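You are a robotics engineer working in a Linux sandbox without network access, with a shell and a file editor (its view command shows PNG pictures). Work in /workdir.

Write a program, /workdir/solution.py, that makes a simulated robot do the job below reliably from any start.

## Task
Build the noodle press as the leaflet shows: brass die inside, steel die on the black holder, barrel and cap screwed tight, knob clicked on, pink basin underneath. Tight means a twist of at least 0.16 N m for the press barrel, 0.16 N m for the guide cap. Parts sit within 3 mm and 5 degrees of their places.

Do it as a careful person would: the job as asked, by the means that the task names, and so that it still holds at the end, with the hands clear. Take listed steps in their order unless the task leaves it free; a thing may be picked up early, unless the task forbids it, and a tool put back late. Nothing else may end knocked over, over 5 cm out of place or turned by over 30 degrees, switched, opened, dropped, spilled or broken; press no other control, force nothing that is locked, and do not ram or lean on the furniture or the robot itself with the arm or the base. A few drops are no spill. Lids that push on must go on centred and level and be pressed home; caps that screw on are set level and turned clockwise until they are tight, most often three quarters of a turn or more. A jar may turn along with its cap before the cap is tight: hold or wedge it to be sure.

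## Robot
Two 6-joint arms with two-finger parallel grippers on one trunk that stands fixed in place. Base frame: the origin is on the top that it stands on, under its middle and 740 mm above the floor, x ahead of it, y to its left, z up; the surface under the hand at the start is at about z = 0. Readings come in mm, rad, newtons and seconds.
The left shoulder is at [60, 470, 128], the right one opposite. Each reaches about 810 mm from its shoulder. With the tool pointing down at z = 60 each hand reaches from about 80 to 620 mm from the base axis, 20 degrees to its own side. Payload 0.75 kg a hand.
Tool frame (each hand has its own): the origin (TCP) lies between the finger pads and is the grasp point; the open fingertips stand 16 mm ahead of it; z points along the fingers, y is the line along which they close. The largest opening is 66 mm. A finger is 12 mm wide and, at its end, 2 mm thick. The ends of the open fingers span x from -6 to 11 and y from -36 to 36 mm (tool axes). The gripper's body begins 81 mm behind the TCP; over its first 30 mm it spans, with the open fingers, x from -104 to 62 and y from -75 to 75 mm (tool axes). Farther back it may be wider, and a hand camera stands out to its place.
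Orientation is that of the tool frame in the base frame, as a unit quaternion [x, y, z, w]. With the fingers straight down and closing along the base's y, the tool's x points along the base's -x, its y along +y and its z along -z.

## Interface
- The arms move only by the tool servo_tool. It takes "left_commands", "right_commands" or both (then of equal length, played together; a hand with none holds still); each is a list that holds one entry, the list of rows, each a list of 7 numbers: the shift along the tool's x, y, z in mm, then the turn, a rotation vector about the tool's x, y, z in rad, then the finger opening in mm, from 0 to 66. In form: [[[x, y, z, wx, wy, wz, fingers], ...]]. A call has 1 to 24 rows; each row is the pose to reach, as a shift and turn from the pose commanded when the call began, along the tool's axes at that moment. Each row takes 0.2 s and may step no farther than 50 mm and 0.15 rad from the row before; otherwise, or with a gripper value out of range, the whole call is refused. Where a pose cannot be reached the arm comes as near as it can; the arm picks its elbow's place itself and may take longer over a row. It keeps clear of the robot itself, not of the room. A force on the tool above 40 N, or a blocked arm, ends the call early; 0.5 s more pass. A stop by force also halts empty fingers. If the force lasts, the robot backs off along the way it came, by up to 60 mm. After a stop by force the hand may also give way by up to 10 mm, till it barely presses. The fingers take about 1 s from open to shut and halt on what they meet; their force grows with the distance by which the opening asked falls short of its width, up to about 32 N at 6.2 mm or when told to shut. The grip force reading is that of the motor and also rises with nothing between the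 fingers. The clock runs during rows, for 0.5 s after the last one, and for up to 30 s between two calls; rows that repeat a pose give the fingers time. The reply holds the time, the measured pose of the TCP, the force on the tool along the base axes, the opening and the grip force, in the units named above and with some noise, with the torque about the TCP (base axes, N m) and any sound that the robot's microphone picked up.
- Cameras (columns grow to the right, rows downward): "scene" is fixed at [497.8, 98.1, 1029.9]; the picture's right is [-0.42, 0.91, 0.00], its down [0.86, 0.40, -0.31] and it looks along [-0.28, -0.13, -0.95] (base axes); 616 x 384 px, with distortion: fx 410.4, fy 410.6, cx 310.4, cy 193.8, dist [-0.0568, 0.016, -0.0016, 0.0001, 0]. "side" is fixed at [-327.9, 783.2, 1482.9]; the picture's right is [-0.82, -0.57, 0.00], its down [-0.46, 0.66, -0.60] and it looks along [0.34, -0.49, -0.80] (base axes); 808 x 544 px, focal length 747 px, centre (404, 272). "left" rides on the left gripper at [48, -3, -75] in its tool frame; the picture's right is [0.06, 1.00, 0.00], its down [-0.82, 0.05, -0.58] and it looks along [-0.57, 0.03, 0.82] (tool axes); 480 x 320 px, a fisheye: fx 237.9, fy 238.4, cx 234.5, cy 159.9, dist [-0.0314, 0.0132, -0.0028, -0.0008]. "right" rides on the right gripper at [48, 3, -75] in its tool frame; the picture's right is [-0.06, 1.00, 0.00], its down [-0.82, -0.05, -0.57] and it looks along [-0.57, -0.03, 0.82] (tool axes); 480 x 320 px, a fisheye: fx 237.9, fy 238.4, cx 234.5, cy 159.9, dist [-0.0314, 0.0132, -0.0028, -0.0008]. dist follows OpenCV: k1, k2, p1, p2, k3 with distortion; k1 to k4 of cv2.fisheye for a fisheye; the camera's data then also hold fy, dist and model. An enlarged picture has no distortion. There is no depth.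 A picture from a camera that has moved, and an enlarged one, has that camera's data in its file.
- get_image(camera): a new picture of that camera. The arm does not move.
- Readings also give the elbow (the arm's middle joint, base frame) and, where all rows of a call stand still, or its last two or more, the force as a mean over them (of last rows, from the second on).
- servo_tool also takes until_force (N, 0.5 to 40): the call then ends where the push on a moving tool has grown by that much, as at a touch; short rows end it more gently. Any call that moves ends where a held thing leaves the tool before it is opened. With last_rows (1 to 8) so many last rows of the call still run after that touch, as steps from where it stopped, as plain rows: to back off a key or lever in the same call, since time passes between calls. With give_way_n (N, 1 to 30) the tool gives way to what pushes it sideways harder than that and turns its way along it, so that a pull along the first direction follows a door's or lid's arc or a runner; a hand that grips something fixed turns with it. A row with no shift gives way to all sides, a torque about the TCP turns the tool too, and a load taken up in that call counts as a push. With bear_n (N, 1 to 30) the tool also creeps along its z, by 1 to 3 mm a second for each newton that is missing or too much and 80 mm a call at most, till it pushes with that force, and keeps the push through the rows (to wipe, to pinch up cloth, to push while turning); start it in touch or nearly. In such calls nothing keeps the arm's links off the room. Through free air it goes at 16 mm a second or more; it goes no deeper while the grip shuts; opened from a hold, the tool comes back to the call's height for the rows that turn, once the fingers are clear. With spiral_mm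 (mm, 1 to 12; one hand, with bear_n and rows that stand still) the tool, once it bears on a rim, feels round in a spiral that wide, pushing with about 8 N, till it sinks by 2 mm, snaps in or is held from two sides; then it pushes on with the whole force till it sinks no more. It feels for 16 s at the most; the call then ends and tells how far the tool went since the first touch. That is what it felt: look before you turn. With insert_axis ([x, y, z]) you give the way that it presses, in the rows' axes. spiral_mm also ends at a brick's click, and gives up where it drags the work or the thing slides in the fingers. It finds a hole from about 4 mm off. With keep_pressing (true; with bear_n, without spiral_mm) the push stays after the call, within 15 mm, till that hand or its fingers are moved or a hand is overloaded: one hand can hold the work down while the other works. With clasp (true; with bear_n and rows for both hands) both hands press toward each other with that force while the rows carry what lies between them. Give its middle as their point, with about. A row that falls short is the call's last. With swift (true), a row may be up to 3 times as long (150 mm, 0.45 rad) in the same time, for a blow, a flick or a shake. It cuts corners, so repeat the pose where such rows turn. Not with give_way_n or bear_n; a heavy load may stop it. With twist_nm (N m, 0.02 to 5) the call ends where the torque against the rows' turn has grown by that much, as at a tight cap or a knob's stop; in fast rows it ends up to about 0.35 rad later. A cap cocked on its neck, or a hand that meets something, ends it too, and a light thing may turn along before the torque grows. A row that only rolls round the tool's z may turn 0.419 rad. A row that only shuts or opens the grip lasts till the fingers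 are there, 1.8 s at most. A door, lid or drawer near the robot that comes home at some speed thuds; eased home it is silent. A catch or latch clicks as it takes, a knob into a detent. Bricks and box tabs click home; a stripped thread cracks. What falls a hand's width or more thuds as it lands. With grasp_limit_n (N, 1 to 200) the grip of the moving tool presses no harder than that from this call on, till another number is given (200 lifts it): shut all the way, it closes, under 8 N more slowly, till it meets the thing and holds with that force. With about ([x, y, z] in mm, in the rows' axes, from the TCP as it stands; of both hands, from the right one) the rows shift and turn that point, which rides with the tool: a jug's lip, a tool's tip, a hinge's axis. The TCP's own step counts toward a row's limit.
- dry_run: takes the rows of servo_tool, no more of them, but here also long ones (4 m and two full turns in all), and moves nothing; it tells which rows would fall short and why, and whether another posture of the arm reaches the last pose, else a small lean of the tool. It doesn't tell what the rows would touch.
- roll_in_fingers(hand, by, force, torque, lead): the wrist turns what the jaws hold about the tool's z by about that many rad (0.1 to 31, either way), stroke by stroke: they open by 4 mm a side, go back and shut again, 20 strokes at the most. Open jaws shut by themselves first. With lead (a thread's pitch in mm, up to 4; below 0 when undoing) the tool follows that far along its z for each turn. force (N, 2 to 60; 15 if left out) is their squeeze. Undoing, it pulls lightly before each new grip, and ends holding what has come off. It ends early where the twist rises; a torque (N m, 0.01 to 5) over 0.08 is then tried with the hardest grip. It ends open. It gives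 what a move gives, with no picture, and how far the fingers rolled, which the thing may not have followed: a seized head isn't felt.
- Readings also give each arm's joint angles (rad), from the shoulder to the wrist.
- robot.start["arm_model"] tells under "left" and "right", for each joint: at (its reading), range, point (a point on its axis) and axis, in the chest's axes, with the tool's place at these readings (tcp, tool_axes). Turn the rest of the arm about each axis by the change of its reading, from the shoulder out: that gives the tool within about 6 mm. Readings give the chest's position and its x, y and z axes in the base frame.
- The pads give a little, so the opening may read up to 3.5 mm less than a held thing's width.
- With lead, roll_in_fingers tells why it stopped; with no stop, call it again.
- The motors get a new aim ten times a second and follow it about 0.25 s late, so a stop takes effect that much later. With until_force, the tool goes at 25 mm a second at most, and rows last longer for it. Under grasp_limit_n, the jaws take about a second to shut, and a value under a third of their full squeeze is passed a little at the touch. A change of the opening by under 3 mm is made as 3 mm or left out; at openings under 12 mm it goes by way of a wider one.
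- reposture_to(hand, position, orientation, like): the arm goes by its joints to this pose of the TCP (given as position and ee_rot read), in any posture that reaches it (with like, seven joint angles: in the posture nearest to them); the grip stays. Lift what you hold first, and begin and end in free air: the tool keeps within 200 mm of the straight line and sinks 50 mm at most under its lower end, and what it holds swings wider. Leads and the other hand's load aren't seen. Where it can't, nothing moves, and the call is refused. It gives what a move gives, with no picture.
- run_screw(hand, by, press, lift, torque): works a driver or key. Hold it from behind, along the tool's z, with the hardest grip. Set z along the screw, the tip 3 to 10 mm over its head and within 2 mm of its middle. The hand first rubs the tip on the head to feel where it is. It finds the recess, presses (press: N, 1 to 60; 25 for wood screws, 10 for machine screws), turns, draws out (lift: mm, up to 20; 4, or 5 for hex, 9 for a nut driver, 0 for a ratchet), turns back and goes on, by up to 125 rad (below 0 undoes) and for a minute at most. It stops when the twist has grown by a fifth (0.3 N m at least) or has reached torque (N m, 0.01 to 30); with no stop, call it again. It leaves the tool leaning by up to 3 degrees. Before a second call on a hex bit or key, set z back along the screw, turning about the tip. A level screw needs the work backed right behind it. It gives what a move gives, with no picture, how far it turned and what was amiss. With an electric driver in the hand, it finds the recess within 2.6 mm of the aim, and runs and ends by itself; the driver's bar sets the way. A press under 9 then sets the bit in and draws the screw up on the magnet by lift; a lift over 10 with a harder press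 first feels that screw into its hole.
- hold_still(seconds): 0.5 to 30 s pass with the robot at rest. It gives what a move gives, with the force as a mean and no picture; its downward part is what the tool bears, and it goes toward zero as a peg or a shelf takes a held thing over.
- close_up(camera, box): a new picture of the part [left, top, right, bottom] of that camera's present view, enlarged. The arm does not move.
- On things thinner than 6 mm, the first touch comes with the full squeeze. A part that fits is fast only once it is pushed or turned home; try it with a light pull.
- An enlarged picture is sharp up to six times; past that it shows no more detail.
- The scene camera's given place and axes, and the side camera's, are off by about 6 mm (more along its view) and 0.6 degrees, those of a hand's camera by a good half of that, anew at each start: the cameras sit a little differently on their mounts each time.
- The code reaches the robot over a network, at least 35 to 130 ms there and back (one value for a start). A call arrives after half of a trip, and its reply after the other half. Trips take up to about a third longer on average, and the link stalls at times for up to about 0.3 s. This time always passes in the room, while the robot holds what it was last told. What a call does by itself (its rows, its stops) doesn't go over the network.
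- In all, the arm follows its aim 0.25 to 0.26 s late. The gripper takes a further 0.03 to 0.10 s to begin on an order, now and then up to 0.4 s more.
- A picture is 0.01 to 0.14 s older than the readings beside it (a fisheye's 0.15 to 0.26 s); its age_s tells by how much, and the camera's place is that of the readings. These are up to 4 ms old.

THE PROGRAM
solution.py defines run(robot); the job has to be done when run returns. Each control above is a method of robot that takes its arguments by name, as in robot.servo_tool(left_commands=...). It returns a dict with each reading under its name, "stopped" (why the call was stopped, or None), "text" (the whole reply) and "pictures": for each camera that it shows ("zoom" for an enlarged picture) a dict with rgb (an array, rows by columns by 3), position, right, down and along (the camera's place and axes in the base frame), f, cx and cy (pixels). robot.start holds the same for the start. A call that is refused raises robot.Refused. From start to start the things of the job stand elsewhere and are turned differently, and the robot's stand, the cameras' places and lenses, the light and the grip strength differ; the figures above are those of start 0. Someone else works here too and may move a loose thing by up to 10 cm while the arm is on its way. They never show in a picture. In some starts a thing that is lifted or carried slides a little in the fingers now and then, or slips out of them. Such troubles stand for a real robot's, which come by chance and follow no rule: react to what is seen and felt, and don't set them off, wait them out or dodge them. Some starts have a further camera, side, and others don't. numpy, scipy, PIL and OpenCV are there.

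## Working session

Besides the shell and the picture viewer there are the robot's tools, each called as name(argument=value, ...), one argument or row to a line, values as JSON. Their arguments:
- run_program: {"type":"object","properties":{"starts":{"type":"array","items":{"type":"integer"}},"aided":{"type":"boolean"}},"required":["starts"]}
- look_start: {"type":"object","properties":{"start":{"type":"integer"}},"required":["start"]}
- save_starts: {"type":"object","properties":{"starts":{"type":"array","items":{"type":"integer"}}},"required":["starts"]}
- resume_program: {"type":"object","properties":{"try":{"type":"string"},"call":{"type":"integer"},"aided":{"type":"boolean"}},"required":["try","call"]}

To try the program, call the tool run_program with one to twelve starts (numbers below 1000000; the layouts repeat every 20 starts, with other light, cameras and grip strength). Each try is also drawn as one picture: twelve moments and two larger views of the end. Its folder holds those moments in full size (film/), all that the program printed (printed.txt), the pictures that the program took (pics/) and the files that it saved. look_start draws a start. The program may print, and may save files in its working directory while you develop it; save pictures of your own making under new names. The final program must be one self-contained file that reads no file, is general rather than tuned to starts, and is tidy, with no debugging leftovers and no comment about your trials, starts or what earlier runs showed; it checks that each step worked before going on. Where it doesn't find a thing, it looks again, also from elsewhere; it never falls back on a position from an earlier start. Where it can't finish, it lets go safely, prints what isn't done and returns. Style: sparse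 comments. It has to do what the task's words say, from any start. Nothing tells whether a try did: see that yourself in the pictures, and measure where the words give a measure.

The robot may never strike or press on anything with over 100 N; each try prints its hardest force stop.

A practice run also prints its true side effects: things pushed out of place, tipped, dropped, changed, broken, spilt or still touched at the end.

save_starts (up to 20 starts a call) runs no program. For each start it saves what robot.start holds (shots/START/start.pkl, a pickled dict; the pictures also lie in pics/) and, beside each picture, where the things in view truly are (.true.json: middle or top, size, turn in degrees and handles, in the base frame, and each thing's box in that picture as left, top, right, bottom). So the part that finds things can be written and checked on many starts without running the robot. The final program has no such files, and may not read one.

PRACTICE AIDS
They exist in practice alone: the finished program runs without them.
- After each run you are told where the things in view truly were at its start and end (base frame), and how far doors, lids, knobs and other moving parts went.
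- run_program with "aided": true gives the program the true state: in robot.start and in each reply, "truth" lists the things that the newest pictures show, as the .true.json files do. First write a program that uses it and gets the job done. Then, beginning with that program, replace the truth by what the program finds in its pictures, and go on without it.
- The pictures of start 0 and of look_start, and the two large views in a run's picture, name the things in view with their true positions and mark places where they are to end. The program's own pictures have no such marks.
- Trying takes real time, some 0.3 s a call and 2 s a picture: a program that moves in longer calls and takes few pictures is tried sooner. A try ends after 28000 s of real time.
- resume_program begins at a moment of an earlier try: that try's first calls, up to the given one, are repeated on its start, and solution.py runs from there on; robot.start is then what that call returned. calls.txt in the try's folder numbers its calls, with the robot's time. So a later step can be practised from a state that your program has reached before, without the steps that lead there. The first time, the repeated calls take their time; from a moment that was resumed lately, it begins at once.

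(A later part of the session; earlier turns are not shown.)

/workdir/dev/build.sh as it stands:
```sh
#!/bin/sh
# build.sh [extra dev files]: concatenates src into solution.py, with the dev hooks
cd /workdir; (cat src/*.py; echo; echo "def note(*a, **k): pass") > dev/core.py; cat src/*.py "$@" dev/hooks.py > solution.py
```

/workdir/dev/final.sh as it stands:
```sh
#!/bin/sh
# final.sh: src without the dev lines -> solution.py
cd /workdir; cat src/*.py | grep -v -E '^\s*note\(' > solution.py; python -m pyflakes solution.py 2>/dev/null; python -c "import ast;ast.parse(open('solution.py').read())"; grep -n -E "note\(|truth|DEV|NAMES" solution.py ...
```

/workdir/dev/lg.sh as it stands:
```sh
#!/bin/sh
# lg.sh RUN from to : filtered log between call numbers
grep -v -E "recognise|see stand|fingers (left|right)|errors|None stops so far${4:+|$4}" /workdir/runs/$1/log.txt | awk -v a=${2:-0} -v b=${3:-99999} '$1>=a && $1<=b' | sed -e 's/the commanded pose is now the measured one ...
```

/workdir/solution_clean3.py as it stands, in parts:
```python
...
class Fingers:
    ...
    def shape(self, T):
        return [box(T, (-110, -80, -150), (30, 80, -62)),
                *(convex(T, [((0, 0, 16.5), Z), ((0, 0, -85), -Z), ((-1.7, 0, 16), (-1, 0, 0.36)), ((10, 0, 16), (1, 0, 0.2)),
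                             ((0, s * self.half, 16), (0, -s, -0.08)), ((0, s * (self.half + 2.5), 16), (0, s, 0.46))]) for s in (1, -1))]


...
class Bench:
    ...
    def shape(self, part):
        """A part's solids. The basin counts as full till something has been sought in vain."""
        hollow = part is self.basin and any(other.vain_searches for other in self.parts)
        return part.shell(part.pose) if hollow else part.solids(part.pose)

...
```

run_program(
  starts=[470,471,472,473,476,477,478,479,480,481,482,483],
)

```text
start 470: the program ran to its end; ended at 682 s after 541 calls; force stops 0; side effects: none; picture: runs/072_start470/film.png
truly, at the start (base frame, mm): noodle basin middle [103.0, 213.0, 24.0], turned -13.0 degrees; fine die middle [254.0, -162.0, 8.0], turned -7.0 degrees; coarse die middle [362.0, -215.0, 8.0], turned -155.0 degrees; press plunger middle [329.0, -297.0, 63.0], turned 49.0 degrees; press barrel middle [302.0, 331.0, 27.0], turned -160.0 degrees; guide cap middle [173.0, -222.0, 11.0], turned 142.0 degrees; wooden knob middle [227.0, -350.0, 18.0], turned 125.0 degrees; leaflet middle [481.0, 60.0, 133.0], turned -90.0 degrees
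truly, at the end (base frame, mm): noodle basin middle [217.0, 60.0, 28.0], turned 36.0 degrees; fine die middle [217.0, 59.0, 96.0], turned 70.0 degrees; coarse die middle [252.0, -47.0, 21.0], turned -130.0 degrees; press plunger middle [217.0, 60.0, 166.0], turned 125.0 degrees; press barrel middle [217.0, 60.0, 128.0], turned 49.0 degrees; guide cap middle [217.0, 60.0, 168.0], turned 46.0 degrees; wooden knob middle [217.0, 60.0, 230.0], turned 96.0 degrees
Setback: the basin is not where it should be
The press is built.

start 471: the program ran to its end; ended at 704 s after 538 calls; force stops 0; side effects: none; picture: runs/072_start471/film.png
truly, at the start (base frame, mm): noodle basin middle [125.0, 164.0, 24.0], turned -48.0 degrees; fine die middle [251.0, -144.0, 8.0], turned -72.0 degrees; coarse die middle [77.0, -129.0, 8.0], turned 152.0 degrees; press plunger middle [199.0, -238.0, 63.0], turned 178.0 degrees; press barrel middle [396.0, 190.0, 27.0], turned -49.0 degrees; guide cap middle [492.0, -213.0, 11.0], turned 20.0 degrees; wooden knob middle [287.0, -279.0, 18.0], turned 0.0 degrees; leaflet middle [578.0, 59.0, 133.0], turned -91.0 degrees
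truly, at the end (base frame, mm): noodle basin middle [317.0, 59.0, 28.0], turned -24.0 degrees; fine die middle [317.0, 61.0, 96.0], turned -90.0 degrees; coarse die middle [352.0, -47.0, 21.0], turned 60.0 degrees; press plunger middle [318.0, 60.0, 166.0], turned -169.0 degrees; press barrel middle [317.0, 60.0, 128.0], turned 69.0 degrees; guide cap middle [317.0, 60.0, 168.0], turned -24.0 degrees; wooden knob middle [318.0, 60.0, 230.0], turned -79.0 degrees
The press is built.

start 472: the program ran to its end; ended at 682 s after 518 calls; force stops 0; side effects: none; picture: runs/072_start472/film.png
truly, at the start (base frame, mm): noodle basin middle [153.0, 157.0, 24.0], turned -6.0 degrees; fine die middle [236.0, -210.0, 8.0], turned -85.0 degrees; coarse die middle [229.0, -345.0, 8.0], turned 179.0 degrees; press plunger middle [383.0, -193.0, 63.0], turned -115.0 degrees; press barrel middle [378.0, 204.0, 27.0], turned 43.0 degrees; guide cap middle [402.0, -370.0, 11.0], turned 2.0 degrees; wooden knob middle [166.0, -208.0, 18.0], turned -165.0 degrees; leaflet middle [565.0, 8.0, 133.0], turned -91.0 degrees
truly, at the end (base frame, mm): noodle basin middle [318.0, 9.0, 28.0], turned 16.0 degrees; coarse die middle [352.0, -98.0, 21.0], turned -119.0 degrees; press plunger middle [318.0, 11.0, 166.0], turned -85.0 degrees; press barrel middle [317.0, 10.0, 128.0], turned 40.0 degrees; guide cap middle [317.0, 10.0, 168.0], turned -99.0 degrees; wooden knob middle [318.0, 11.0, 230.0], turned 175.0 degrees
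The press is built.

start 473: the program ran to its end; ended at 972 s after 797 calls; force stops 0; side effects: none; picture: runs/072_start473/film.png
truly, at the start (base frame, mm): noodle basin middle [207.0, 296.0, 24.0], turned 96.0 degrees; fine die middle [206.0, -297.0, 8.0], turned -12.0 degrees; coarse die middle [255.0, -146.0, 8.0], turned -9.0 degrees; press plunger middle [336.0, -145.0, 63.0], turned -116.0 degrees; press barrel middle [377.0, 286.0, 27.0], turned -173.0 degrees; guide cap middle [485.0, -289.0, 11.0], turned 138.0 degrees; wooden knob middle [310.0, -262.0, 18.0], turned 44.0 degrees; leaflet middle [568.0, 41.0, 133.0], turned -94.0 degrees
truly, at the end (base frame, mm): noodle basin middle [318.0, 58.0, 28.0], turned 107.0 degrees; fine die middle [317.0, 59.0, 96.0], turned 90.0 degrees; coarse die middle [353.0, -47.0, 21.0], turned 50.0 degrees; press plunger middle [317.0, 59.0, 166.0], turned -152.0 degrees; press barrel middle [317.0, 60.0, 128.0], turned 117.0 degrees; guide cap middle [317.0, 60.0, 168.0], turned 114.0 degrees; wooden knob middle [317.0, 59.0, 230.0], turned -45.0 degrees
Setback: the brass die slipped out of the fingers
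Setback: the barrel slipped out of the fingers
Setback: the plunger slid in the fingers
The press is built.

start 476: the program ran to its end; ended at 739 s after 537 calls; force stops 0; side effects: none; picture: runs/072_start476/film.png
truly, at the start (base frame, mm): noodle basin middle [172.0, 161.0, 24.0], turned -28.0 degrees; fine die middle [289.0, -358.0, 8.0], turned 155.0 degrees; coarse die middle [140.0, -156.0, 8.0], turned 152.0 degrees; press plunger middle [126.0, -297.0, 63.0], turned 73.0 degrees; press barrel middle [365.0, 278.0, 27.0], turned 88.0 degrees; guide cap middle [343.0, -222.0, 11.0], turned 24.0 degrees; wooden knob middle [219.0, -243.0, 18.0], turned -8.0 degrees; leaflet middle [513.0, -29.0, 133.0], turned -88.0 degrees
truly, at the end (base frame, mm): noodle basin middle [267.0, 11.0, 28.0], turned -20.0 degrees; fine die middle [267.0, 9.0, 96.0], turned -98.0 degrees; coarse die middle [303.0, -98.0, 21.0], turned 90.0 degrees; press plunger middle [266.0, 10.0, 166.0], turned -8.0 degrees; press barrel middle [267.0, 10.0, 128.0], turned 11.0 degrees; guide cap middle [267.0, 10.0, 168.0], turned 164.0 degrees; wooden knob middle [266.0, 10.0, 230.0], turned 11.0 degrees
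The press is built.

start 477: the program ran to its end; ended at 682 s after 538 calls; force stops 0; side effects: none; picture: runs/072_start477/film.png
truly, at the start (base frame, mm): noodle basin middle [113.0, 184.0, 24.0], turned -47.0 degrees; fine die middle [424.0, -176.0, 8.0], turned 42.0 degrees; coarse die middle [304.0, -361.0, 8.0], turned 133.0 degrees; press plunger middle [488.0, -277.0, 63.0], turned 30.0 degrees; press barrel middle [346.0, 255.0, 27.0], turned -91.0 degrees; guide cap middle [299.0, -177.0, 11.0], turned 2.0 degrees; wooden knob middle [146.0, -130.0, 18.0], turned 122.0 degrees; leaflet middle [581.0, 42.0, 133.0], turned -91.0 degrees
truly, at the end (base frame, mm): noodle basin middle [317.0, 61.0, 28.0], turned -10.0 degrees; coarse die middle [353.0, -47.0, 21.0], turned -160.0 degrees; press plunger middle [317.0, 60.0, 166.0], turned 112.0 degrees; press barrel middle [317.0, 60.0, 128.0], turned 57.0 degrees; guide cap middle [317.0, 60.0, 168.0], turned -108.0 degrees; wooden knob middle [317.0, 60.0, 230.0], turned 24.0 degrees
The press is built.

start 478: the program ran to its end; ended at 779 s after 619 calls; force stops 0; side effects: none; picture: runs/072_start478/film.png
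truly, at the start (base frame, mm): noodle basin middle [44.0, 263.0, 24.0], turned 27.0 degrees; fine die middle [114.0, -103.0, 8.0], turned -86.0 degrees; coarse die middle [27.0, -122.0, 8.0], turned -170.0 degrees; press plunger middle [275.0, -178.0, 63.0], turned 42.0 degrees; press barrel middle [256.0, 228.0, 27.0], turned 105.0 degrees; guide cap middle [228.0, -371.0, 11.0], turned -125.0 degrees; wooden knob middle [50.0, -252.0, 18.0], turned 44.0 degrees; leaflet middle [432.0, 110.0, 133.0], turned -90.0 degrees
truly, at the end (base frame, mm): noodle basin middle [169.0, 61.0, 28.0], turned 82.0 degrees; coarse die middle [203.0, -47.0, 21.0], turned 160.0 degrees; press plunger middle [167.0, 61.0, 166.0], turned 111.0 degrees; press barrel middle [167.0, 60.0, 128.0], turned 50.0 degrees; guide cap middle [167.0, 60.0, 168.0], turned 156.0 degrees; wooden knob middle [167.0, 61.0, 230.0], turned 15.0 degrees; leaflet middle [432.0, 110.0, 133.0], turned -90.0 degrees
The press is built.

start 479: the program ran to its end; ended at 696 s after 522 calls; force stops 0; side effects: none; picture: runs/072_start479/film.png
truly, at the start (base frame, mm): noodle basin middle [222.0, 179.0, 24.0], turned 13.0 degrees; fine die middle [415.0, -243.0, 8.0], turned -147.0 degrees; coarse die middle [290.0, -287.0, 8.0], turned 138.0 degrees; press plunger middle [511.0, -353.0, 63.0], turned 85.0 degrees; press barrel middle [465.0, 286.0, 27.0], turned -76.0 degrees; guide cap middle [304.0, -191.0, 11.0], turned 124.0 degrees; wooden knob middle [346.0, -391.0, 18.0], turned -2.0 degrees; leaflet middle [561.0, -5.0, 133.0], turned -89.0 degrees
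truly, at the end (base frame, mm): noodle basin middle [315.0, 10.0, 28.0], turned 28.0 degrees; fine die middle [317.0, 10.0, 96.0], turned -87.0 degrees; coarse die middle [352.0, -97.0, 21.0], turned -170.0 degrees; press plunger middle [317.0, 11.0, 166.0], turned 157.0 degrees; press barrel middle [317.0, 10.0, 128.0], turned 45.0 degrees; guide cap middle [317.0, 10.0, 168.0], turned 56.0 degrees; wooden knob middle [317.0, 11.0, 230.0], turned 71.0 degrees
The press is built.

start 480: the program ran to its end; ended at 655 s after 511 calls; force stops 0; side effects: none; picture: runs/072_start480/film.png
truly, at the start (base frame, mm): noodle basin middle [194.0, 246.0, 24.0], turned -32.0 degrees; fine die middle [108.0, -89.0, 8.0], turned -36.0 degrees; coarse die middle [309.0, -384.0, 8.0], turned 93.0 degrees; press plunger middle [37.0, -164.0, 63.0], turned 88.0 degrees; press barrel middle [363.0, 224.0, 27.0], turned 172.0 degrees; guide cap middle [256.0, -160.0, 11.0], turned 75.0 degrees; wooden knob middle [528.0, -245.0, 18.0], turned 95.0 degrees; leaflet middle [561.0, 34.0, 133.0], turned -95.0 degrees
truly, at the end (base frame, mm): noodle basin middle [318.0, 60.0, 28.0], turned -36.0 degrees; fine die middle [317.0, 60.0, 96.0], turned -100.0 degrees; coarse die middle [353.0, -48.0, 21.0], turned 160.0 degrees; press plunger middle [318.0, 61.0, 166.0], turned 7.0 degrees; press barrel middle [317.0, 60.0, 128.0], turned 26.0 degrees; guide cap middle [317.0, 60.0, 168.0], turned -45.0 degrees; wooden knob middle [318.0, 61.0, 230.0], turned 94.0 degrees
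The press is built.

start 481: the program ran to its end; ended at 754 s after 629 calls; force stops 0; side effects: none; picture: runs/072_start481/film.png
truly, at the start (base frame, mm): noodle basin middle [68.0, 272.0, 24.0], turned -120.0 degrees; fine die middle [98.0, -94.0, 8.0], turned 2.0 degrees; coarse die middle [17.0, -91.0, 8.0], turned 76.0 degrees; press plunger middle [0.0, -189.0, 63.0], turned -154.0 degrees; press barrel middle [255.0, 270.0, 27.0], turned -169.0 degrees; guide cap middle [349.0, -258.0, 11.0], turned -105.0 degrees; wooden knob middle [227.0, -138.0, 18.0], turned 18.0 degrees; leaflet middle [431.0, 60.0, 133.0], turned -90.0 degrees
truly, at the end (base frame, mm): noodle basin middle [168.0, 62.0, 28.0], turned -63.0 degrees; fine die middle [167.0, 59.0, 96.0], turned 36.0 degrees; coarse die middle [202.0, -47.0, 21.0], turned 60.0 degrees; press plunger middle [168.0, 60.0, 166.0], turned -163.0 degrees; press barrel middle [167.0, 60.0, 128.0], turned 39.0 degrees; guide cap middle [167.0, 60.0, 168.0], turned -110.0 degrees; wooden knob middle [168.0, 60.0, 230.0], turned 29.0 degrees
The press is built.

start 482: the program ran to its end; ended at 898 s after 684 calls; force stops 0; side effects: none; picture: runs/072_start482/film.png
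truly, at the start (base frame, mm): noodle basin middle [166.0, 277.0, 24.0], turned 54.0 degrees; fine die middle [237.0, -256.0, 8.0], turned -46.0 degrees; coarse die middle [195.0, -329.0, 8.0], turned 96.0 degrees; press plunger middle [395.0, -408.0, 63.0], turned -138.0 degrees; press barrel middle [355.0, 160.0, 27.0], turned -172.0 degrees; guide cap middle [361.0, -208.0, 11.0], turned -104.0 degrees; wooden knob middle [186.0, -160.0, 18.0], turned 131.0 degrees; leaflet middle [531.0, 10.0, 133.0], turned -90.0 degrees
truly, at the end (base frame, mm): noodle basin middle [267.0, 11.0, 28.0], turned 70.0 degrees; fine die middle [266.0, 10.0, 96.0], turned 61.0 degrees; coarse die middle [302.0, -97.0, 21.0], turned 129.0 degrees; press plunger middle [268.0, 11.0, 166.0], turned -58.0 degrees; press barrel middle [267.0, 10.0, 128.0], turned 43.0 degrees; guide cap middle [267.0, 10.0, 168.0], turned 107.0 degrees; wooden knob middle [268.0, 11.0, 230.0], turned 120.0 degrees
Setback: the brass die is caught on its way down
Setback: the plunger slid in the fingers
The press is built.

start 483: the program ran to its end; ended at 657 s after 534 calls; force stops 0; side effects: none; picture: runs/072_start483/film.png
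truly, at the start (base frame, mm): noodle basin middle [257.0, 274.0, 24.0], turned -112.0 degrees; fine die middle [447.0, -363.0, 8.0], turned -8.0 degrees; coarse die middle [202.0, -220.0, 8.0], turned 125.0 degrees; press plunger middle [529.0, -301.0, 63.0], turned -102.0 degrees; press barrel middle [532.0, 310.0, 27.0], turned 44.0 degrees; guide cap middle [451.0, -181.0, 11.0], turned -101.0 degrees; wooden knob middle [286.0, -318.0, 18.0], turned -149.0 degrees; leaflet middle [613.0, 20.0, 133.0], turned -89.0 degrees
truly, at the end (base frame, mm): noodle basin middle [367.0, 10.0, 28.0], turned -115.0 degrees; coarse die middle [402.0, -99.0, 21.0], turned 130.0 degrees; press plunger middle [366.0, 10.0, 166.0], turned -63.0 degrees; press barrel middle [367.0, 10.0, 128.0], turned 59.0 degrees; guide cap middle [367.0, 10.0, 168.0], turned -102.0 degrees; wooden knob middle [366.0, 10.0, 230.0], turned -171.0 degrees
The press is built.
```

```bash
cd /workdir
ls runs/072_start482 | head; wc -l runs/072_start482/calls.txt; grep -n -E "spiral" runs/072_start482/calls.txt | cut -c1-200 | head -20; sed -n 170,176p runs/072_start482/calls.txt | cut -c1-250
```

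```text
calls.txt
film
film.png
pics
printed.txt
solution.py
684 runs/072_start482/calls.txt
170 198.0 s get_image
171 198.1 s close_up
172 199.6 s servo_tool
173 201.0 s servo_tool
174 202.9 s servo_tool
175 205.1 s servo_tool
176 205.2 s get_image
```

View /workdir/runs/072_start482/film.png

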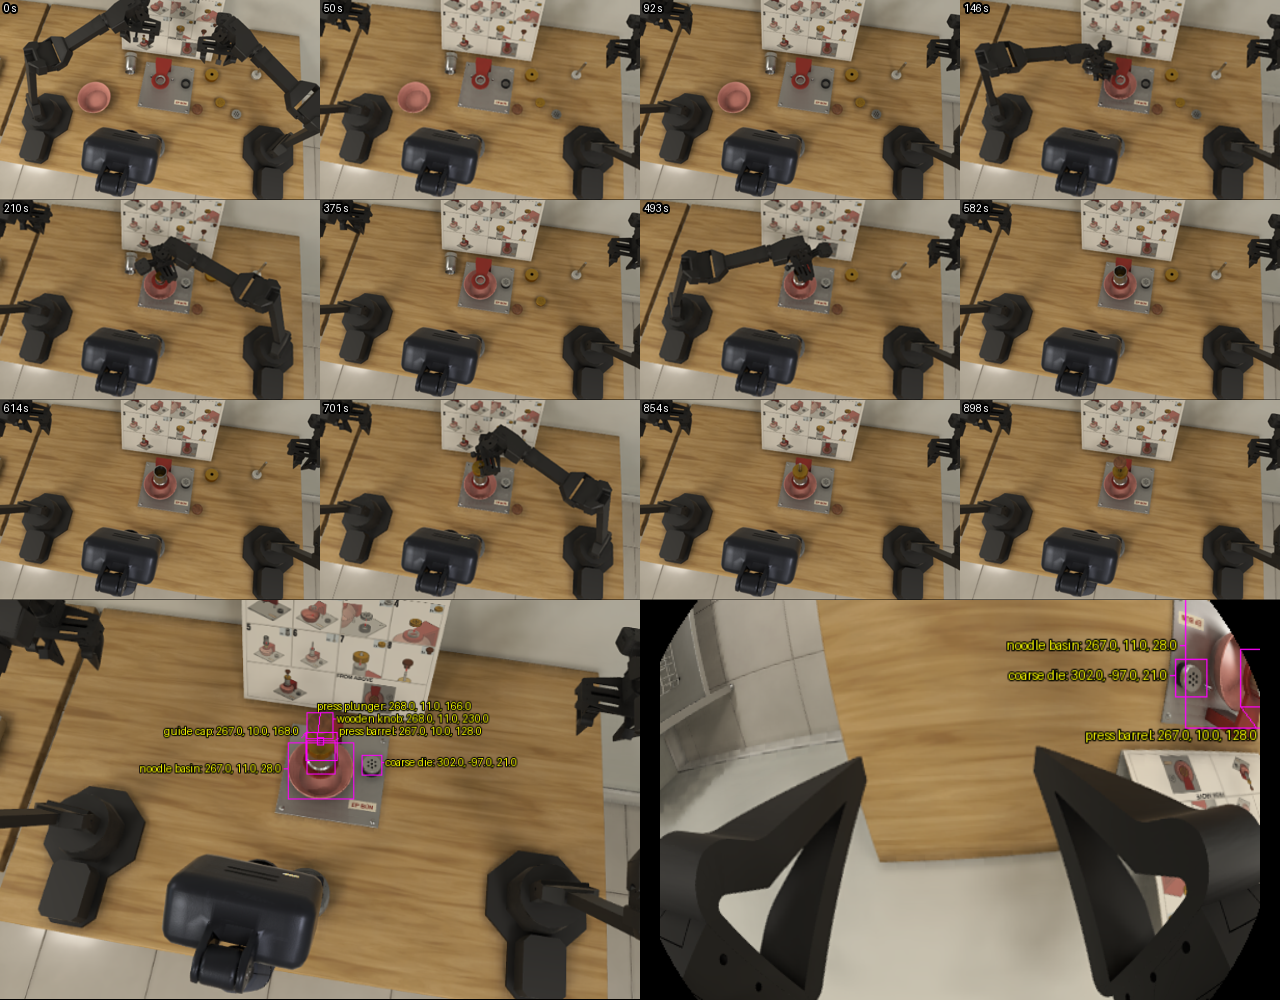

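```bash
cd /workdir && cat dev/ov.py | head -30; ls runs/072_start482/pics | grep png | awk -F_ '$1>=150 && $1<=300' | tr '\n' ' ' | cut -c1-1500
```

```text
# ov.py RUN width n1 n2 a-b ... : sheet of overlays
from util import *
d=sys.argv[1]; w=int(sys.argv[2]); ns=[]
for a in sys.argv[3:]:
    ns+=list(range(int(a.split('-')[0]),int(a.split('-')[-1])+1))
ims=[cv2.imread(f'{d}/o{n:04d}.jpg')[...,::-1] for n in ns]
sheet('v/a.png',[cv2.resize(i,(w*i.shape[1]//max(i.shape[:2]),w*i.shape[0]//max(i.shape[:2])),interpolation=cv2.INTER_AREA) for i in ims],max(1,min(len(ims),1300//w)),ns)
152_right.png 153_zoom.png 155_right.png 156_zoom.png 157_zoom.png 161_right.png 162_zoom.png 163_zoom.png 166_right.png 167_zoom.png 168_zoom.png 170_right.png 171_zoom.png 172_zoom.png 177_right.png 178_zoom.png 179_zoom.png 181_scene.png 182_zoom.png 183_scene.png 184_zoom.png 186_right.png 187_zoom.png 188_zoom.png 190_right.png 191_zoom.png 193_right.png 194_zoom.png 200_right.png 201_zoom.png 203_right.png 205_zoom.png 206_zoom.png 209_right.png 210_zoom.png 211_zoom.png 214_right.png 215_zoom.png 216_zoom.png 218_right.png 219_zoom.png 220_zoom.png 223_right.png 224_zoom.png 225_zoom.png 226_right.png 227_zoom.png 228_zoom.png 231_right.png 232_zoom.png 233_zoom.png 235_right.png 236_zoom.png 237_zoom.png 240_right.png 241_zoom.png 242_zoom.png 243_right.png 244_zoom.png 245_zoom.png 249_right.png 250_zoom.png 251_zoom.png 253_right.png 254_zoom.png 255_zoom.png 258_right.png 259_zoom.png 260_zoom.png 261_right.png 262_zoom.png 263_zoom.png 266_right.png 267_zoom.png 268_zoom.png 270_right.png 271_zoom.png 272_zoom.png 275_right.png 276_zoom.png 277_zoom.png 278_right.png 279_zoom.png 280_zoom.png 283_right.png 284_zoom.png 285_zoom.png 287_right.png 288_zoom.png 289_zoom.png 291_right.png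 292_zoom.png 293_zoom.png 296_right.png 297_zoom.png 298_zoom.png 299_right.png 300_zoom.png 
```

```bash
cd /workdir && python - <<'EOF'
import cv2, numpy as np
d='runs/072_start482/pics/'
names=['193_right','200_right','201_zoom','203_right','206_zoom','211_zoom','216_zoom','220_zoom','225_zoom','228_zoom','237_zoom','245_zoom']
ims=[]
for n in names:
    i=cv2.imread(d+n+'.png'); s=320/max(i.shape[:2]); i=cv2.resize(i,None,fx=s,fy=s,interpolation=cv2.INTER_AREA)
    c=np.zeros((320,320,3),np.uint8); c[:i.shape[0],:i.shape[1]]=i; cv2.putText(c,n,(4,16),0,0.5,(0,255,255),1); ims.append(c)
cv2.imwrite('v/a.png',np.vstack([np.hstack(ims[k:k+4]) for k in range(0,12,4)]))
EOF
```

```text
(no output)
```

View /workdir/v/a.png

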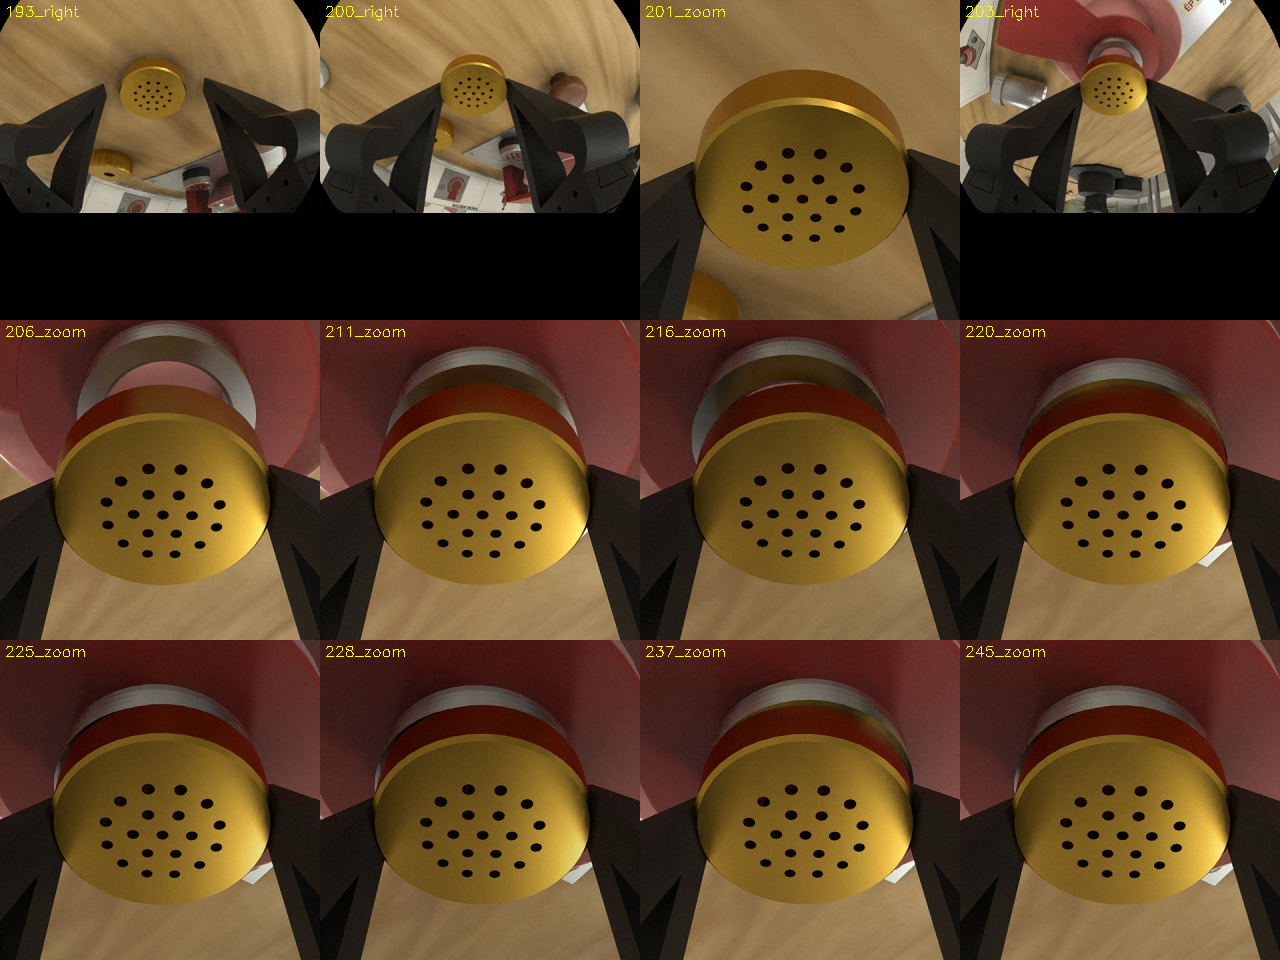

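```bash
cd /workdir && sh dev/build.sh
```

```text
(no output)
```

run_program(
  starts=[482],
  aided=true,
)

```text
start 482: the program ran to its end; ended at 767 s after 590 calls; force stops 0; side effects: none; picture: runs/073_start482/film.png
truly, at the start (base frame, mm): noodle basin middle [166.0, 277.0, 24.0], turned 54.0 degrees; fine die middle [237.0, -256.0, 8.0], turned -46.0 degrees; coarse die middle [195.0, -329.0, 8.0], turned 96.0 degrees; press plunger middle [395.0, -408.0, 63.0], turned -138.0 degrees; press barrel middle [355.0, 160.0, 27.0], turned -172.0 degrees; guide cap middle [361.0, -208.0, 11.0], turned -104.0 degrees; wooden knob middle [186.0, -160.0, 18.0], turned 131.0 degrees; leaflet middle [531.0, 10.0, 133.0], turned -90.0 degrees
truly, at the end (base frame, mm): noodle basin middle [267.0, 9.0, 28.0], turned 68.0 degrees; fine die middle [268.0, 10.0, 96.0], turned 10.0 degrees; coarse die middle [302.0, -97.0, 21.0], turned 50.0 degrees; press plunger middle [268.0, 10.0, 166.0], turned -32.0 degrees; press barrel middle [267.0, 10.0, 128.0], turned 39.0 degrees; guide cap middle [267.0, 10.0, 168.0], turned 109.0 degrees; wooden knob middle [268.0, 10.0, 230.0], turned 112.0 degrees
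117 Setback: the steel die is not where it should be
196 Setback: the brass die slid in the fingers
214 Setback: the brass die slipped out of the fingers
The press is built.
```

```bash
cd /workdir && W=150 sh dev/lg.sh 073_start482 225 275 "servo|get_image|close_up" | head -40; echo; for r in runs/06[5-9]_* runs/070_*; do grep -h -E "GATE 5 " $r/log.txt 2>/dev/null; done | cut -c1-110 | awk 'NR%6==0' | head -30
```

```text
225 measure brass die 0.99 [ 0.26  0.06 -0.58] [-0.05  0.19 -0.  ] #130
228 measure brass die 0.99 [-0.47 -0.19  0.32] [-0.21  0.08 -0.  ] #131
231 measure brass die 0.99 [0.59 0.19 0.26] [-0.1 -0.1  0. ] #132
232 gripped 40.50 32.70 [-0.05  0.61 -0.16]
235 measure brass die 0.99 [0.04 0.09 0.22] [-0.14 -0.15 -0.  ] #133
238 sight 0.64 [-0.3  -0.73  0.09] [ 0.09 -0.16  0.01] 2 #134
239 measure brass die 1.00 [ 0.68  0.71 -2.49] [ 0.36 -0.23 -0.  ] #135
242 sight 0.64 [-2.74  1.71 -2.65] [-0.02 -0.41 -0.04] 2 #136
243 measure brass die 0.98 [-0.73 -0.6   0.22] [-0.24  0.18  0.  ] #137
243 off [ 0.62 -3.18  2.4 ] 0.57
246 sight 0.64 [-1.   -0.26 -0.48] [ 0.31 -0.13 -0.17] 2 #138
247 measure brass die 0.99 [-0.13  0.12 -0.03] [ 0.03  0.01 -0.  ] #139
247 off [ 0.49  0.27 -0.13] 0.05
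250 sight 0.73 [-0.15 -0.24  0.38] [ 0.17 -0.25 -0.24] 2 #140
251 measure brass die 0.93 [ 0.12 -0.09  0.02] [-0.23 -0.13 -0.  ] #141
251 GATE 5 False [2.28 0.65 2.28] 0.38 [1.1, 1.9, 3.3]
256 sight 0.67 [ 2.28 -1.45  2.68] [ 0.12  0.06 -0.13] 2 #142
257 measure brass die 1.00 [-2.75  1.57 -4.14] [-0.37  0.45  0.  ] #143
257 inspect brass die [-0.61  2.02 -1.42] 0.25
257 DONE brass die
258 TRUTH {'name': 'fine die', 'centre': [267.0, 11.0, 96.0], 'yaw': 9.0, 'tilt': 0, 'foot_top_z': [88.0, 103.0]}
262 measure steel die 0.95 [-0.3   0.86 -0.02] [ 0.01 -0.01  0.  ] #144
264 measure basin 0.88 [-0.64 -0.72 -0.05] [ 0.04 -0.07  0.  ] #145
264 PLAN barrel left 80.00 79
267 measure barrel 0.66 [-0.    2.56  0.23] [-0.02  0.09  0.13] #146
270 measure barrel 0.67 [-0.11 -0.16  0.25] [-0.    0.05 -0.09] #147
273 measure barrel 0.73 [-0.55  0.13 -0.25] [-0.02  0.13  0.  ] #148

193 GATE 5 False [ 1.8   0.16 -0.11] 0.36 [4.9, 7.3, 4.4]
198 GATE 5 False [-0.27  0.79 -0.15] 0.28 [0.4, 0.7, -0.8]
227 GATE 5 False [-1.12  1.15 -0.47] 0.77 [2.9, 4.0, 5.3]
187 GATE 5 False [-1.06  1.54 -0.21] 0.89 [-0.8, -1.4, -0.8]
197 GATE 5 False [ 0.18  1.07 -0.25] 0.38 [-1.6, -0.3, -0.1]
277 GATE 5 False [ 2.05 -1.07  1.63] 0.28 [-1.6, -3.1, -2.2]
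203 GATE 5 False [-0.88  1.14 -0.7 ] 0.39 [0.8, 3.1, -0.7]
152 GATE 5 True [ 0.67  1.35 -0.17] 0.69 [4.4, 5.4, 4.2]
197 GATE 5 False [-0.33  1.74 -0.02] 0.28 [-3.0, -3.2, 2.4]
190 GATE 5 False [0.52 1.03 1.37] 0.49 [-2.7, -4.5, 2.4]
161 GATE 5 False [ 0.3   1.22 -0.47] 0.61 [-2.4, -2.3, -0.4]
```

run_program(
  starts=[484,485,486,487,488,489,490,491,492,493,494,495],
  aided=true,
)

```text
start 484: the program ran to its end; ended at 740 s after 564 calls; force stops 0; side effects: none; picture: runs/074_start484/film.png
truly, at the start (base frame, mm): noodle basin middle [314.0, 367.0, 24.0], turned 6.0 degrees; fine die middle [516.0, -264.0, 8.0], turned 95.0 degrees; coarse die middle [365.0, -159.0, 8.0], turned -118.0 degrees; press plunger middle [212.0, -371.0, 63.0], turned 83.0 degrees; press barrel middle [205.0, 166.0, 27.0], turned -1.0 degrees; guide cap middle [368.0, -259.0, 11.0], turned -41.0 degrees; wooden knob middle [146.0, -261.0, 18.0], turned -63.0 degrees; leaflet middle [573.0, -4.0, 133.0], turned -93.0 degrees
truly, at the end (base frame, mm): noodle basin middle [318.0, 10.0, 28.0], turned -27.0 degrees; coarse die middle [353.0, -97.0, 21.0], turned -70.0 degrees; press plunger middle [318.0, 10.0, 166.0], turned 10.0 degrees; press barrel middle [317.0, 10.0, 128.0], turned 24.0 degrees; guide cap middle [317.0, 10.0, 168.0], turned -10.0 degrees; wooden knob middle [318.0, 10.0, 230.0], turned -122.0 degrees
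384 Setback: the cap slipped out of the fingers
The press is built.

start 485: the program ran to its end; ended at 678 s after 505 calls; force stops 0; side effects: none; picture: runs/074_start485/film.png
truly, at the start (base frame, mm): noodle basin middle [1.0, 266.0, 24.0], turned -147.0 degrees; fine die middle [173.0, -392.0, 8.0], turned -178.0 degrees; coarse die middle [107.0, -188.0, 8.0], turned 178.0 degrees; press plunger middle [350.0, -274.0, 63.0], turned -6.0 degrees; press barrel middle [300.0, 342.0, 27.0], turned 145.0 degrees; guide cap middle [217.0, -282.0, 11.0], turned 105.0 degrees; wooden knob middle [126.0, -314.0, 18.0], turned -72.0 degrees; leaflet middle [479.0, 91.0, 133.0], turned -90.0 degrees
truly, at the end (base frame, mm): noodle basin middle [217.0, 11.0, 28.0], turned -78.0 degrees; fine die middle [217.0, 10.0, 96.0], turned 160.0 degrees; coarse die middle [253.0, -98.0, 21.0], turned 120.0 degrees; press plunger middle [218.0, 11.0, 166.0], turned 94.0 degrees; press barrel middle [217.0, 10.0, 128.0], turned 50.0 degrees; guide cap middle [217.0, 10.0, 168.0], turned 161.0 degrees; wooden knob middle [218.0, 11.0, 230.0], turned -123.0 degrees
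The press is built.

start 486: the program ran to its end; ended at 754 s after 590 calls; force stops 0; side effects: none; picture: runs/074_start486/film.png
truly, at the start (base frame, mm): noodle basin middle [226.0, 213.0, 24.0], turned 59.0 degrees; fine die middle [570.0, -356.0, 8.0], turned -123.0 degrees; coarse die middle [419.0, -193.0, 8.0], turned 26.0 degrees; press plunger middle [105.0, -122.0, 63.0], turned 72.0 degrees; press barrel middle [424.0, 185.0, 27.0], turned 96.0 degrees; guide cap middle [370.0, -308.0, 11.0], turned 167.0 degrees; wooden knob middle [379.0, -432.0, 18.0], turned -27.0 degrees; leaflet middle [610.0, -42.0, 133.0], turned -87.0 degrees
truly, at the end (base frame, mm): noodle basin middle [367.0, 9.0, 28.0], turned 67.0 degrees; coarse die middle [403.0, -97.0, 21.0], turned 80.0 degrees; press plunger middle [368.0, 10.0, 166.0], turned -16.0 degrees; press barrel middle [367.0, 10.0, 128.0], turned 41.0 degrees; guide cap middle [367.0, 10.0, 168.0], turned 37.0 degrees; wooden knob middle [368.0, 10.0, 230.0], turned 63.0 degrees
The press is built.

start 487: the program ran to its end; ended at 689 s after 572 calls; force stops 0; side effects: none; picture: runs/074_start487/film.png
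truly, at the start (base frame, mm): noodle basin middle [124.0, 254.0, 24.0], turned -155.0 degrees; fine die middle [266.0, -282.0, 8.0], turned -153.0 degrees; coarse die middle [281.0, -207.0, 8.0], turned -124.0 degrees; press plunger middle [244.0, -424.0, 63.0], turned 75.0 degrees; press barrel middle [297.0, 237.0, 27.0], turned 83.0 degrees; guide cap middle [-27.0, -192.0, 11.0], turned -117.0 degrees; wooden knob middle [458.0, -292.0, 18.0], turned 67.0 degrees; leaflet middle [483.0, 33.0, 133.0], turned -91.0 degrees
truly, at the end (base frame, mm): noodle basin middle [216.0, 11.0, 28.0], turned -138.0 degrees; coarse die middle [253.0, -98.0, 21.0], turned -60.0 degrees; press plunger middle [217.0, 9.0, 166.0], turned 146.0 degrees; press barrel middle [217.0, 10.0, 128.0], turned 10.0 degrees; guide cap middle [217.0, 10.0, 168.0], turned -166.0 degrees; wooden knob middle [217.0, 9.0, 230.0], turned 177.0 degrees
The press is built.

start 488: the program ran to its end; ended at 724 s after 577 calls; force stops 0; side effects: none; picture: runs/074_start488/film.png
truly, at the start (base frame, mm): noodle basin middle [174.0, 69.0, 24.0], turned 169.0 degrees; fine die middle [236.0, -198.0, 8.0], turned 80.0 degrees; coarse die middle [402.0, -275.0, 8.0], turned -23.0 degrees; press plunger middle [511.0, -259.0, 63.0], turned -11.0 degrees; press barrel middle [387.0, 205.0, 27.0], turned 139.0 degrees; guide cap middle [389.0, -184.0, 11.0], turned 20.0 degrees; wooden knob middle [620.0, -215.0, 18.0], turned 138.0 degrees; leaflet middle [625.0, 109.0, 133.0], turned -88.0 degrees
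truly, at the end (base frame, mm): noodle basin middle [366.0, 10.0, 28.0], turned -165.0 degrees; fine die middle [366.0, 10.0, 96.0], turned 80.0 degrees; coarse die middle [403.0, -98.0, 21.0], turned 30.0 degrees; press plunger middle [367.0, 9.0, 166.0], turned 30.0 degrees; press barrel middle [367.0, 10.0, 128.0], turned 50.0 degrees; guide cap middle [367.0, 10.0, 168.0], turned -100.0 degrees; wooden knob middle [367.0, 9.0, 230.0], turned 180.0 degrees
The press is built.

start 489: the program ran to its end; ended at 685 s after 506 calls; force stops 0; side effects: none; picture: runs/074_start489/film.png
truly, at the start (base frame, mm): noodle basin middle [205.0, 264.0, 24.0], turned -132.0 degrees; fine die middle [314.0, -407.0, 8.0], turned 92.0 degrees; coarse die middle [290.0, -319.0, 8.0], turned 160.0 degrees; press plunger middle [356.0, -263.0, 63.0], turned 83.0 degrees; press barrel middle [390.0, 123.0, 27.0], turned -86.0 degrees; guide cap middle [406.0, -388.0, 11.0], turned -45.0 degrees; wooden knob middle [14.0, -226.0, 18.0], turned -167.0 degrees; leaflet middle [584.0, 1.0, 133.0], turned -90.0 degrees
truly, at the end (base frame, mm): noodle basin middle [317.0, -41.0, 28.0], turned -139.0 degrees; fine die middle [318.0, -40.0, 96.0], turned 161.0 degrees; coarse die middle [353.0, -148.0, 21.0], turned -100.0 degrees; press plunger middle [316.0, -41.0, 166.0], turned 114.0 degrees; press barrel middle [317.0, -40.0, 128.0], turned 50.0 degrees; guide cap middle [317.0, -40.0, 168.0], turned -53.0 degrees; wooden knob middle [316.0, -41.0, 230.0], turned 95.0 degrees
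The press is built.

start 490: the program ran to its end; ended at 697 s after 549 calls; force stops 0; side effects: none; picture: runs/074_start490/film.png
truly, at the start (base frame, mm): noodle basin middle [103.0, 213.0, 24.0], turned -13.0 degrees; fine die middle [254.0, -162.0, 8.0], turned -7.0 degrees; coarse die middle [362.0, -215.0, 8.0], turned -155.0 degrees; press plunger middle [329.0, -297.0, 63.0], turned 49.0 degrees; press barrel middle [302.0, 331.0, 27.0], turned -160.0 degrees; guide cap middle [173.0, -222.0, 11.0], turned 142.0 degrees; wooden knob middle [227.0, -350.0, 18.0], turned 125.0 degrees; leaflet middle [481.0, 60.0, 133.0], turned -90.0 degrees
truly, at the end (base frame, mm): noodle basin middle [217.0, 59.0, 28.0], turned 6.0 degrees; fine die middle [216.0, 60.0, 96.0], turned 61.0 degrees; coarse die middle [252.0, -47.0, 21.0], turned -150.0 degrees; press plunger middle [217.0, 60.0, 166.0], turned 129.0 degrees; press barrel middle [217.0, 60.0, 128.0], turned 50.0 degrees; guide cap middle [217.0, 60.0, 168.0], turned 38.0 degrees; wooden knob middle [217.0, 60.0, 230.0], turned 99.0 degrees
The press is built.

start 491: the program ran to its end; ended at 663 s after 510 calls; force stops 0; side effects: none; picture: runs/074_start491/film.png
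truly, at the start (base frame, mm): noodle basin middle [125.0, 164.0, 24.0], turned -48.0 degrees; fine die middle [251.0, -144.0, 8.0], turned -72.0 degrees; coarse die middle [77.0, -129.0, 8.0], turned 152.0 degrees; press plunger middle [199.0, -238.0, 63.0], turned 178.0 degrees; press barrel middle [396.0, 190.0, 27.0], turned -49.0 degrees; guide cap middle [492.0, -213.0, 11.0], turned 20.0 degrees; wooden knob middle [287.0, -279.0, 18.0], turned 0.0 degrees; leaflet middle [578.0, 59.0, 133.0], turned -91.0 degrees
truly, at the end (base frame, mm): noodle basin middle [316.0, 60.0, 28.0], turned -12.0 degrees; fine die middle [317.0, 60.0, 96.0], turned -70.0 degrees; coarse die middle [352.0, -48.0, 21.0], turned 70.0 degrees; press plunger middle [318.0, 60.0, 166.0], turned -170.0 degrees; press barrel middle [317.0, 60.0, 128.0], turned 70.0 degrees; guide cap middle [317.0, 60.0, 168.0], turned -10.0 degrees; wooden knob middle [318.0, 60.0, 230.0], turned -81.0 degrees
The press is built.

start 492: the program ran to its end; ended at 701 s after 551 calls; force stops 0; side effects: none; picture: runs/074_start492/film.png
truly, at the start (base frame, mm): noodle basin middle [153.0, 157.0, 24.0], turned -6.0 degrees; fine die middle [236.0, -210.0, 8.0], turned -85.0 degrees; coarse die middle [229.0, -345.0, 8.0], turned 179.0 degrees; press plunger middle [383.0, -193.0, 63.0], turned -115.0 degrees; press barrel middle [378.0, 204.0, 27.0], turned 43.0 degrees; guide cap middle [402.0, -370.0, 11.0], turned 2.0 degrees; wooden knob middle [166.0, -208.0, 18.0], turned -165.0 degrees; leaflet middle [565.0, 8.0, 133.0], turned -91.0 degrees
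truly, at the end (base frame, mm): noodle basin middle [317.0, 10.0, 28.0], turned 19.0 degrees; fine die middle [318.0, 10.0, 96.0], turned -10.0 degrees; coarse die middle [352.0, -97.0, 21.0], turned -120.0 degrees; press plunger middle [318.0, 10.0, 166.0], turned -78.0 degrees; press barrel middle [317.0, 10.0, 128.0], turned -23.0 degrees; guide cap middle [317.0, 10.0, 168.0], turned -175.0 degrees; wooden knob middle [318.0, 10.0, 230.0], turned 176.0 degrees
The press is built.

start 493: the program ran to its end; ended at 661 s after 542 calls; force stops 0; side effects: none; picture: runs/074_start493/film.png
truly, at the start (base frame, mm): noodle basin middle [207.0, 296.0, 24.0], turned 96.0 degrees; fine die middle [206.0, -297.0, 8.0], turned -12.0 degrees; coarse die middle [255.0, -146.0, 8.0], turned -9.0 degrees; press plunger middle [336.0, -145.0, 63.0], turned -116.0 degrees; press barrel middle [377.0, 286.0, 27.0], turned -173.0 degrees; guide cap middle [485.0, -289.0, 11.0], turned 138.0 degrees; wooden knob middle [310.0, -262.0, 18.0], turned 44.0 degrees; leaflet middle [568.0, 41.0, 133.0], turned -94.0 degrees
truly, at the end (base frame, mm): noodle basin middle [317.0, 60.0, 28.0], turned 91.0 degrees; fine die middle [316.0, 60.0, 96.0], turned 58.0 degrees; coarse die middle [353.0, -48.0, 21.0], turned 46.0 degrees; press plunger middle [317.0, 60.0, 166.0], turned -117.0 degrees; press barrel middle [317.0, 60.0, 128.0], turned 40.0 degrees; guide cap middle [317.0, 60.0, 168.0], turned -132.0 degrees; wooden knob middle [317.0, 60.0, 230.0], turned 35.0 degrees
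The press is built.

start 494: the program ran to its end; ended at 773 s after 585 calls; force stops 0; side effects: none; picture: runs/074_start494/film.png
truly, at the start (base frame, mm): noodle basin middle [227.0, 203.0, 24.0], turned 167.0 degrees; fine die middle [169.0, -135.0, 8.0], turned -157.0 degrees; coarse die middle [242.0, -331.0, 8.0], turned -80.0 degrees; press plunger middle [73.0, -218.0, 63.0], turned -85.0 degrees; press barrel middle [350.0, 347.0, 27.0], turned -22.0 degrees; guide cap middle [327.0, -220.0, 11.0], turned 21.0 degrees; wooden knob middle [355.0, -352.0, 18.0], turned 176.0 degrees; leaflet middle [561.0, 1.0, 133.0], turned -87.0 degrees
truly, at the end (base frame, mm): noodle basin middle [317.0, 60.0, 28.0], turned 170.0 degrees; coarse die middle [352.0, -48.0, 21.0], turned -30.0 degrees; press plunger middle [318.0, 61.0, 166.0], turned -127.0 degrees; press barrel middle [317.0, 60.0, 128.0], turned 39.0 degrees; guide cap middle [317.0, 60.0, 168.0], turned -121.0 degrees; wooden knob middle [318.0, 61.0, 230.0], turned 125.0 degrees
123 Setback: the steel die slipped out of the fingers
143 Setback: the steel die slipped out of the fingers
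The press is built.

start 495: the program ran to its end; ended at 769 s after 571 calls; force stops 0; side effects: none; picture: runs/074_start495/film.png
truly, at the start (base frame, mm): noodle basin middle [239.0, 304.0, 24.0], turned -121.0 degrees; fine die middle [399.0, -220.0, 8.0], turned 36.0 degrees; coarse die middle [440.0, -311.0, 8.0], turned -56.0 degrees; press plunger middle [224.0, -173.0, 63.0], turned -15.0 degrees; press barrel middle [401.0, 301.0, 27.0], turned -20.0 degrees; guide cap middle [493.0, -215.0, 11.0], turned -6.0 degrees; wooden knob middle [186.0, -275.0, 18.0], turned -128.0 degrees; leaflet middle [613.0, 111.0, 133.0], turned -84.0 degrees
truly, at the end (base frame, mm): noodle basin middle [368.0, 9.0, 28.0], turned -138.0 degrees; fine die middle [367.0, 10.0, 96.0], turned 48.0 degrees; coarse die middle [403.0, -98.0, 21.0], turned 10.0 degrees; press plunger middle [367.0, 9.0, 166.0], turned -46.0 degrees; press barrel middle [367.0, 10.0, 128.0], turned 42.0 degrees; guide cap middle [367.0, 10.0, 168.0], turned -46.0 degrees; wooden knob middle [367.0, 9.0, 230.0], turned 101.0 degrees
The press is built.
```

```bash
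cd /workdir && for r in runs/074_start4*; do printf "%s  twist at tight: " ${r##*start}; awk '/tighten/{t=$NF} /screwed True/{printf "%s ", t}' $r/log.txt; printf " click/snap lines: "; grep -c -i -E "snap|click" $r/log.txt; done; sh dev/final.sh && cmp solution.py solution_clean3.py && echo "clean file restored"; grep -n -E "open\(|pickle|imread|imwrite|np\.load|import os" solution.py
```

```text
484  twist at tight: 0.91 0.75  click/snap lines: 1
485  twist at tight: 0.66 0.89  click/snap lines: 1
486  twist at tight: 0.83 0.84  click/snap lines: 1
487  twist at tight: 0.49 0.79  click/snap lines: 1
488  twist at tight: 1.00 0.57  click/snap lines: 1
489  twist at tight: 0.69 0.87  click/snap lines: 1
490  twist at tight: 0.96 0.96  click/snap lines: 1
491  twist at tight: 0.56 0.88  click/snap lines: 1
492  twist at tight: 0.93 0.96  click/snap lines: 1
493  twist at tight: 0.46 0.72  click/snap lines: 1
494  twist at tight: 0.58 0.64  click/snap lines: 1
495  twist at tight: 0.73 0.60  click/snap lines: 1
2132 solution.py
clean file restored
```

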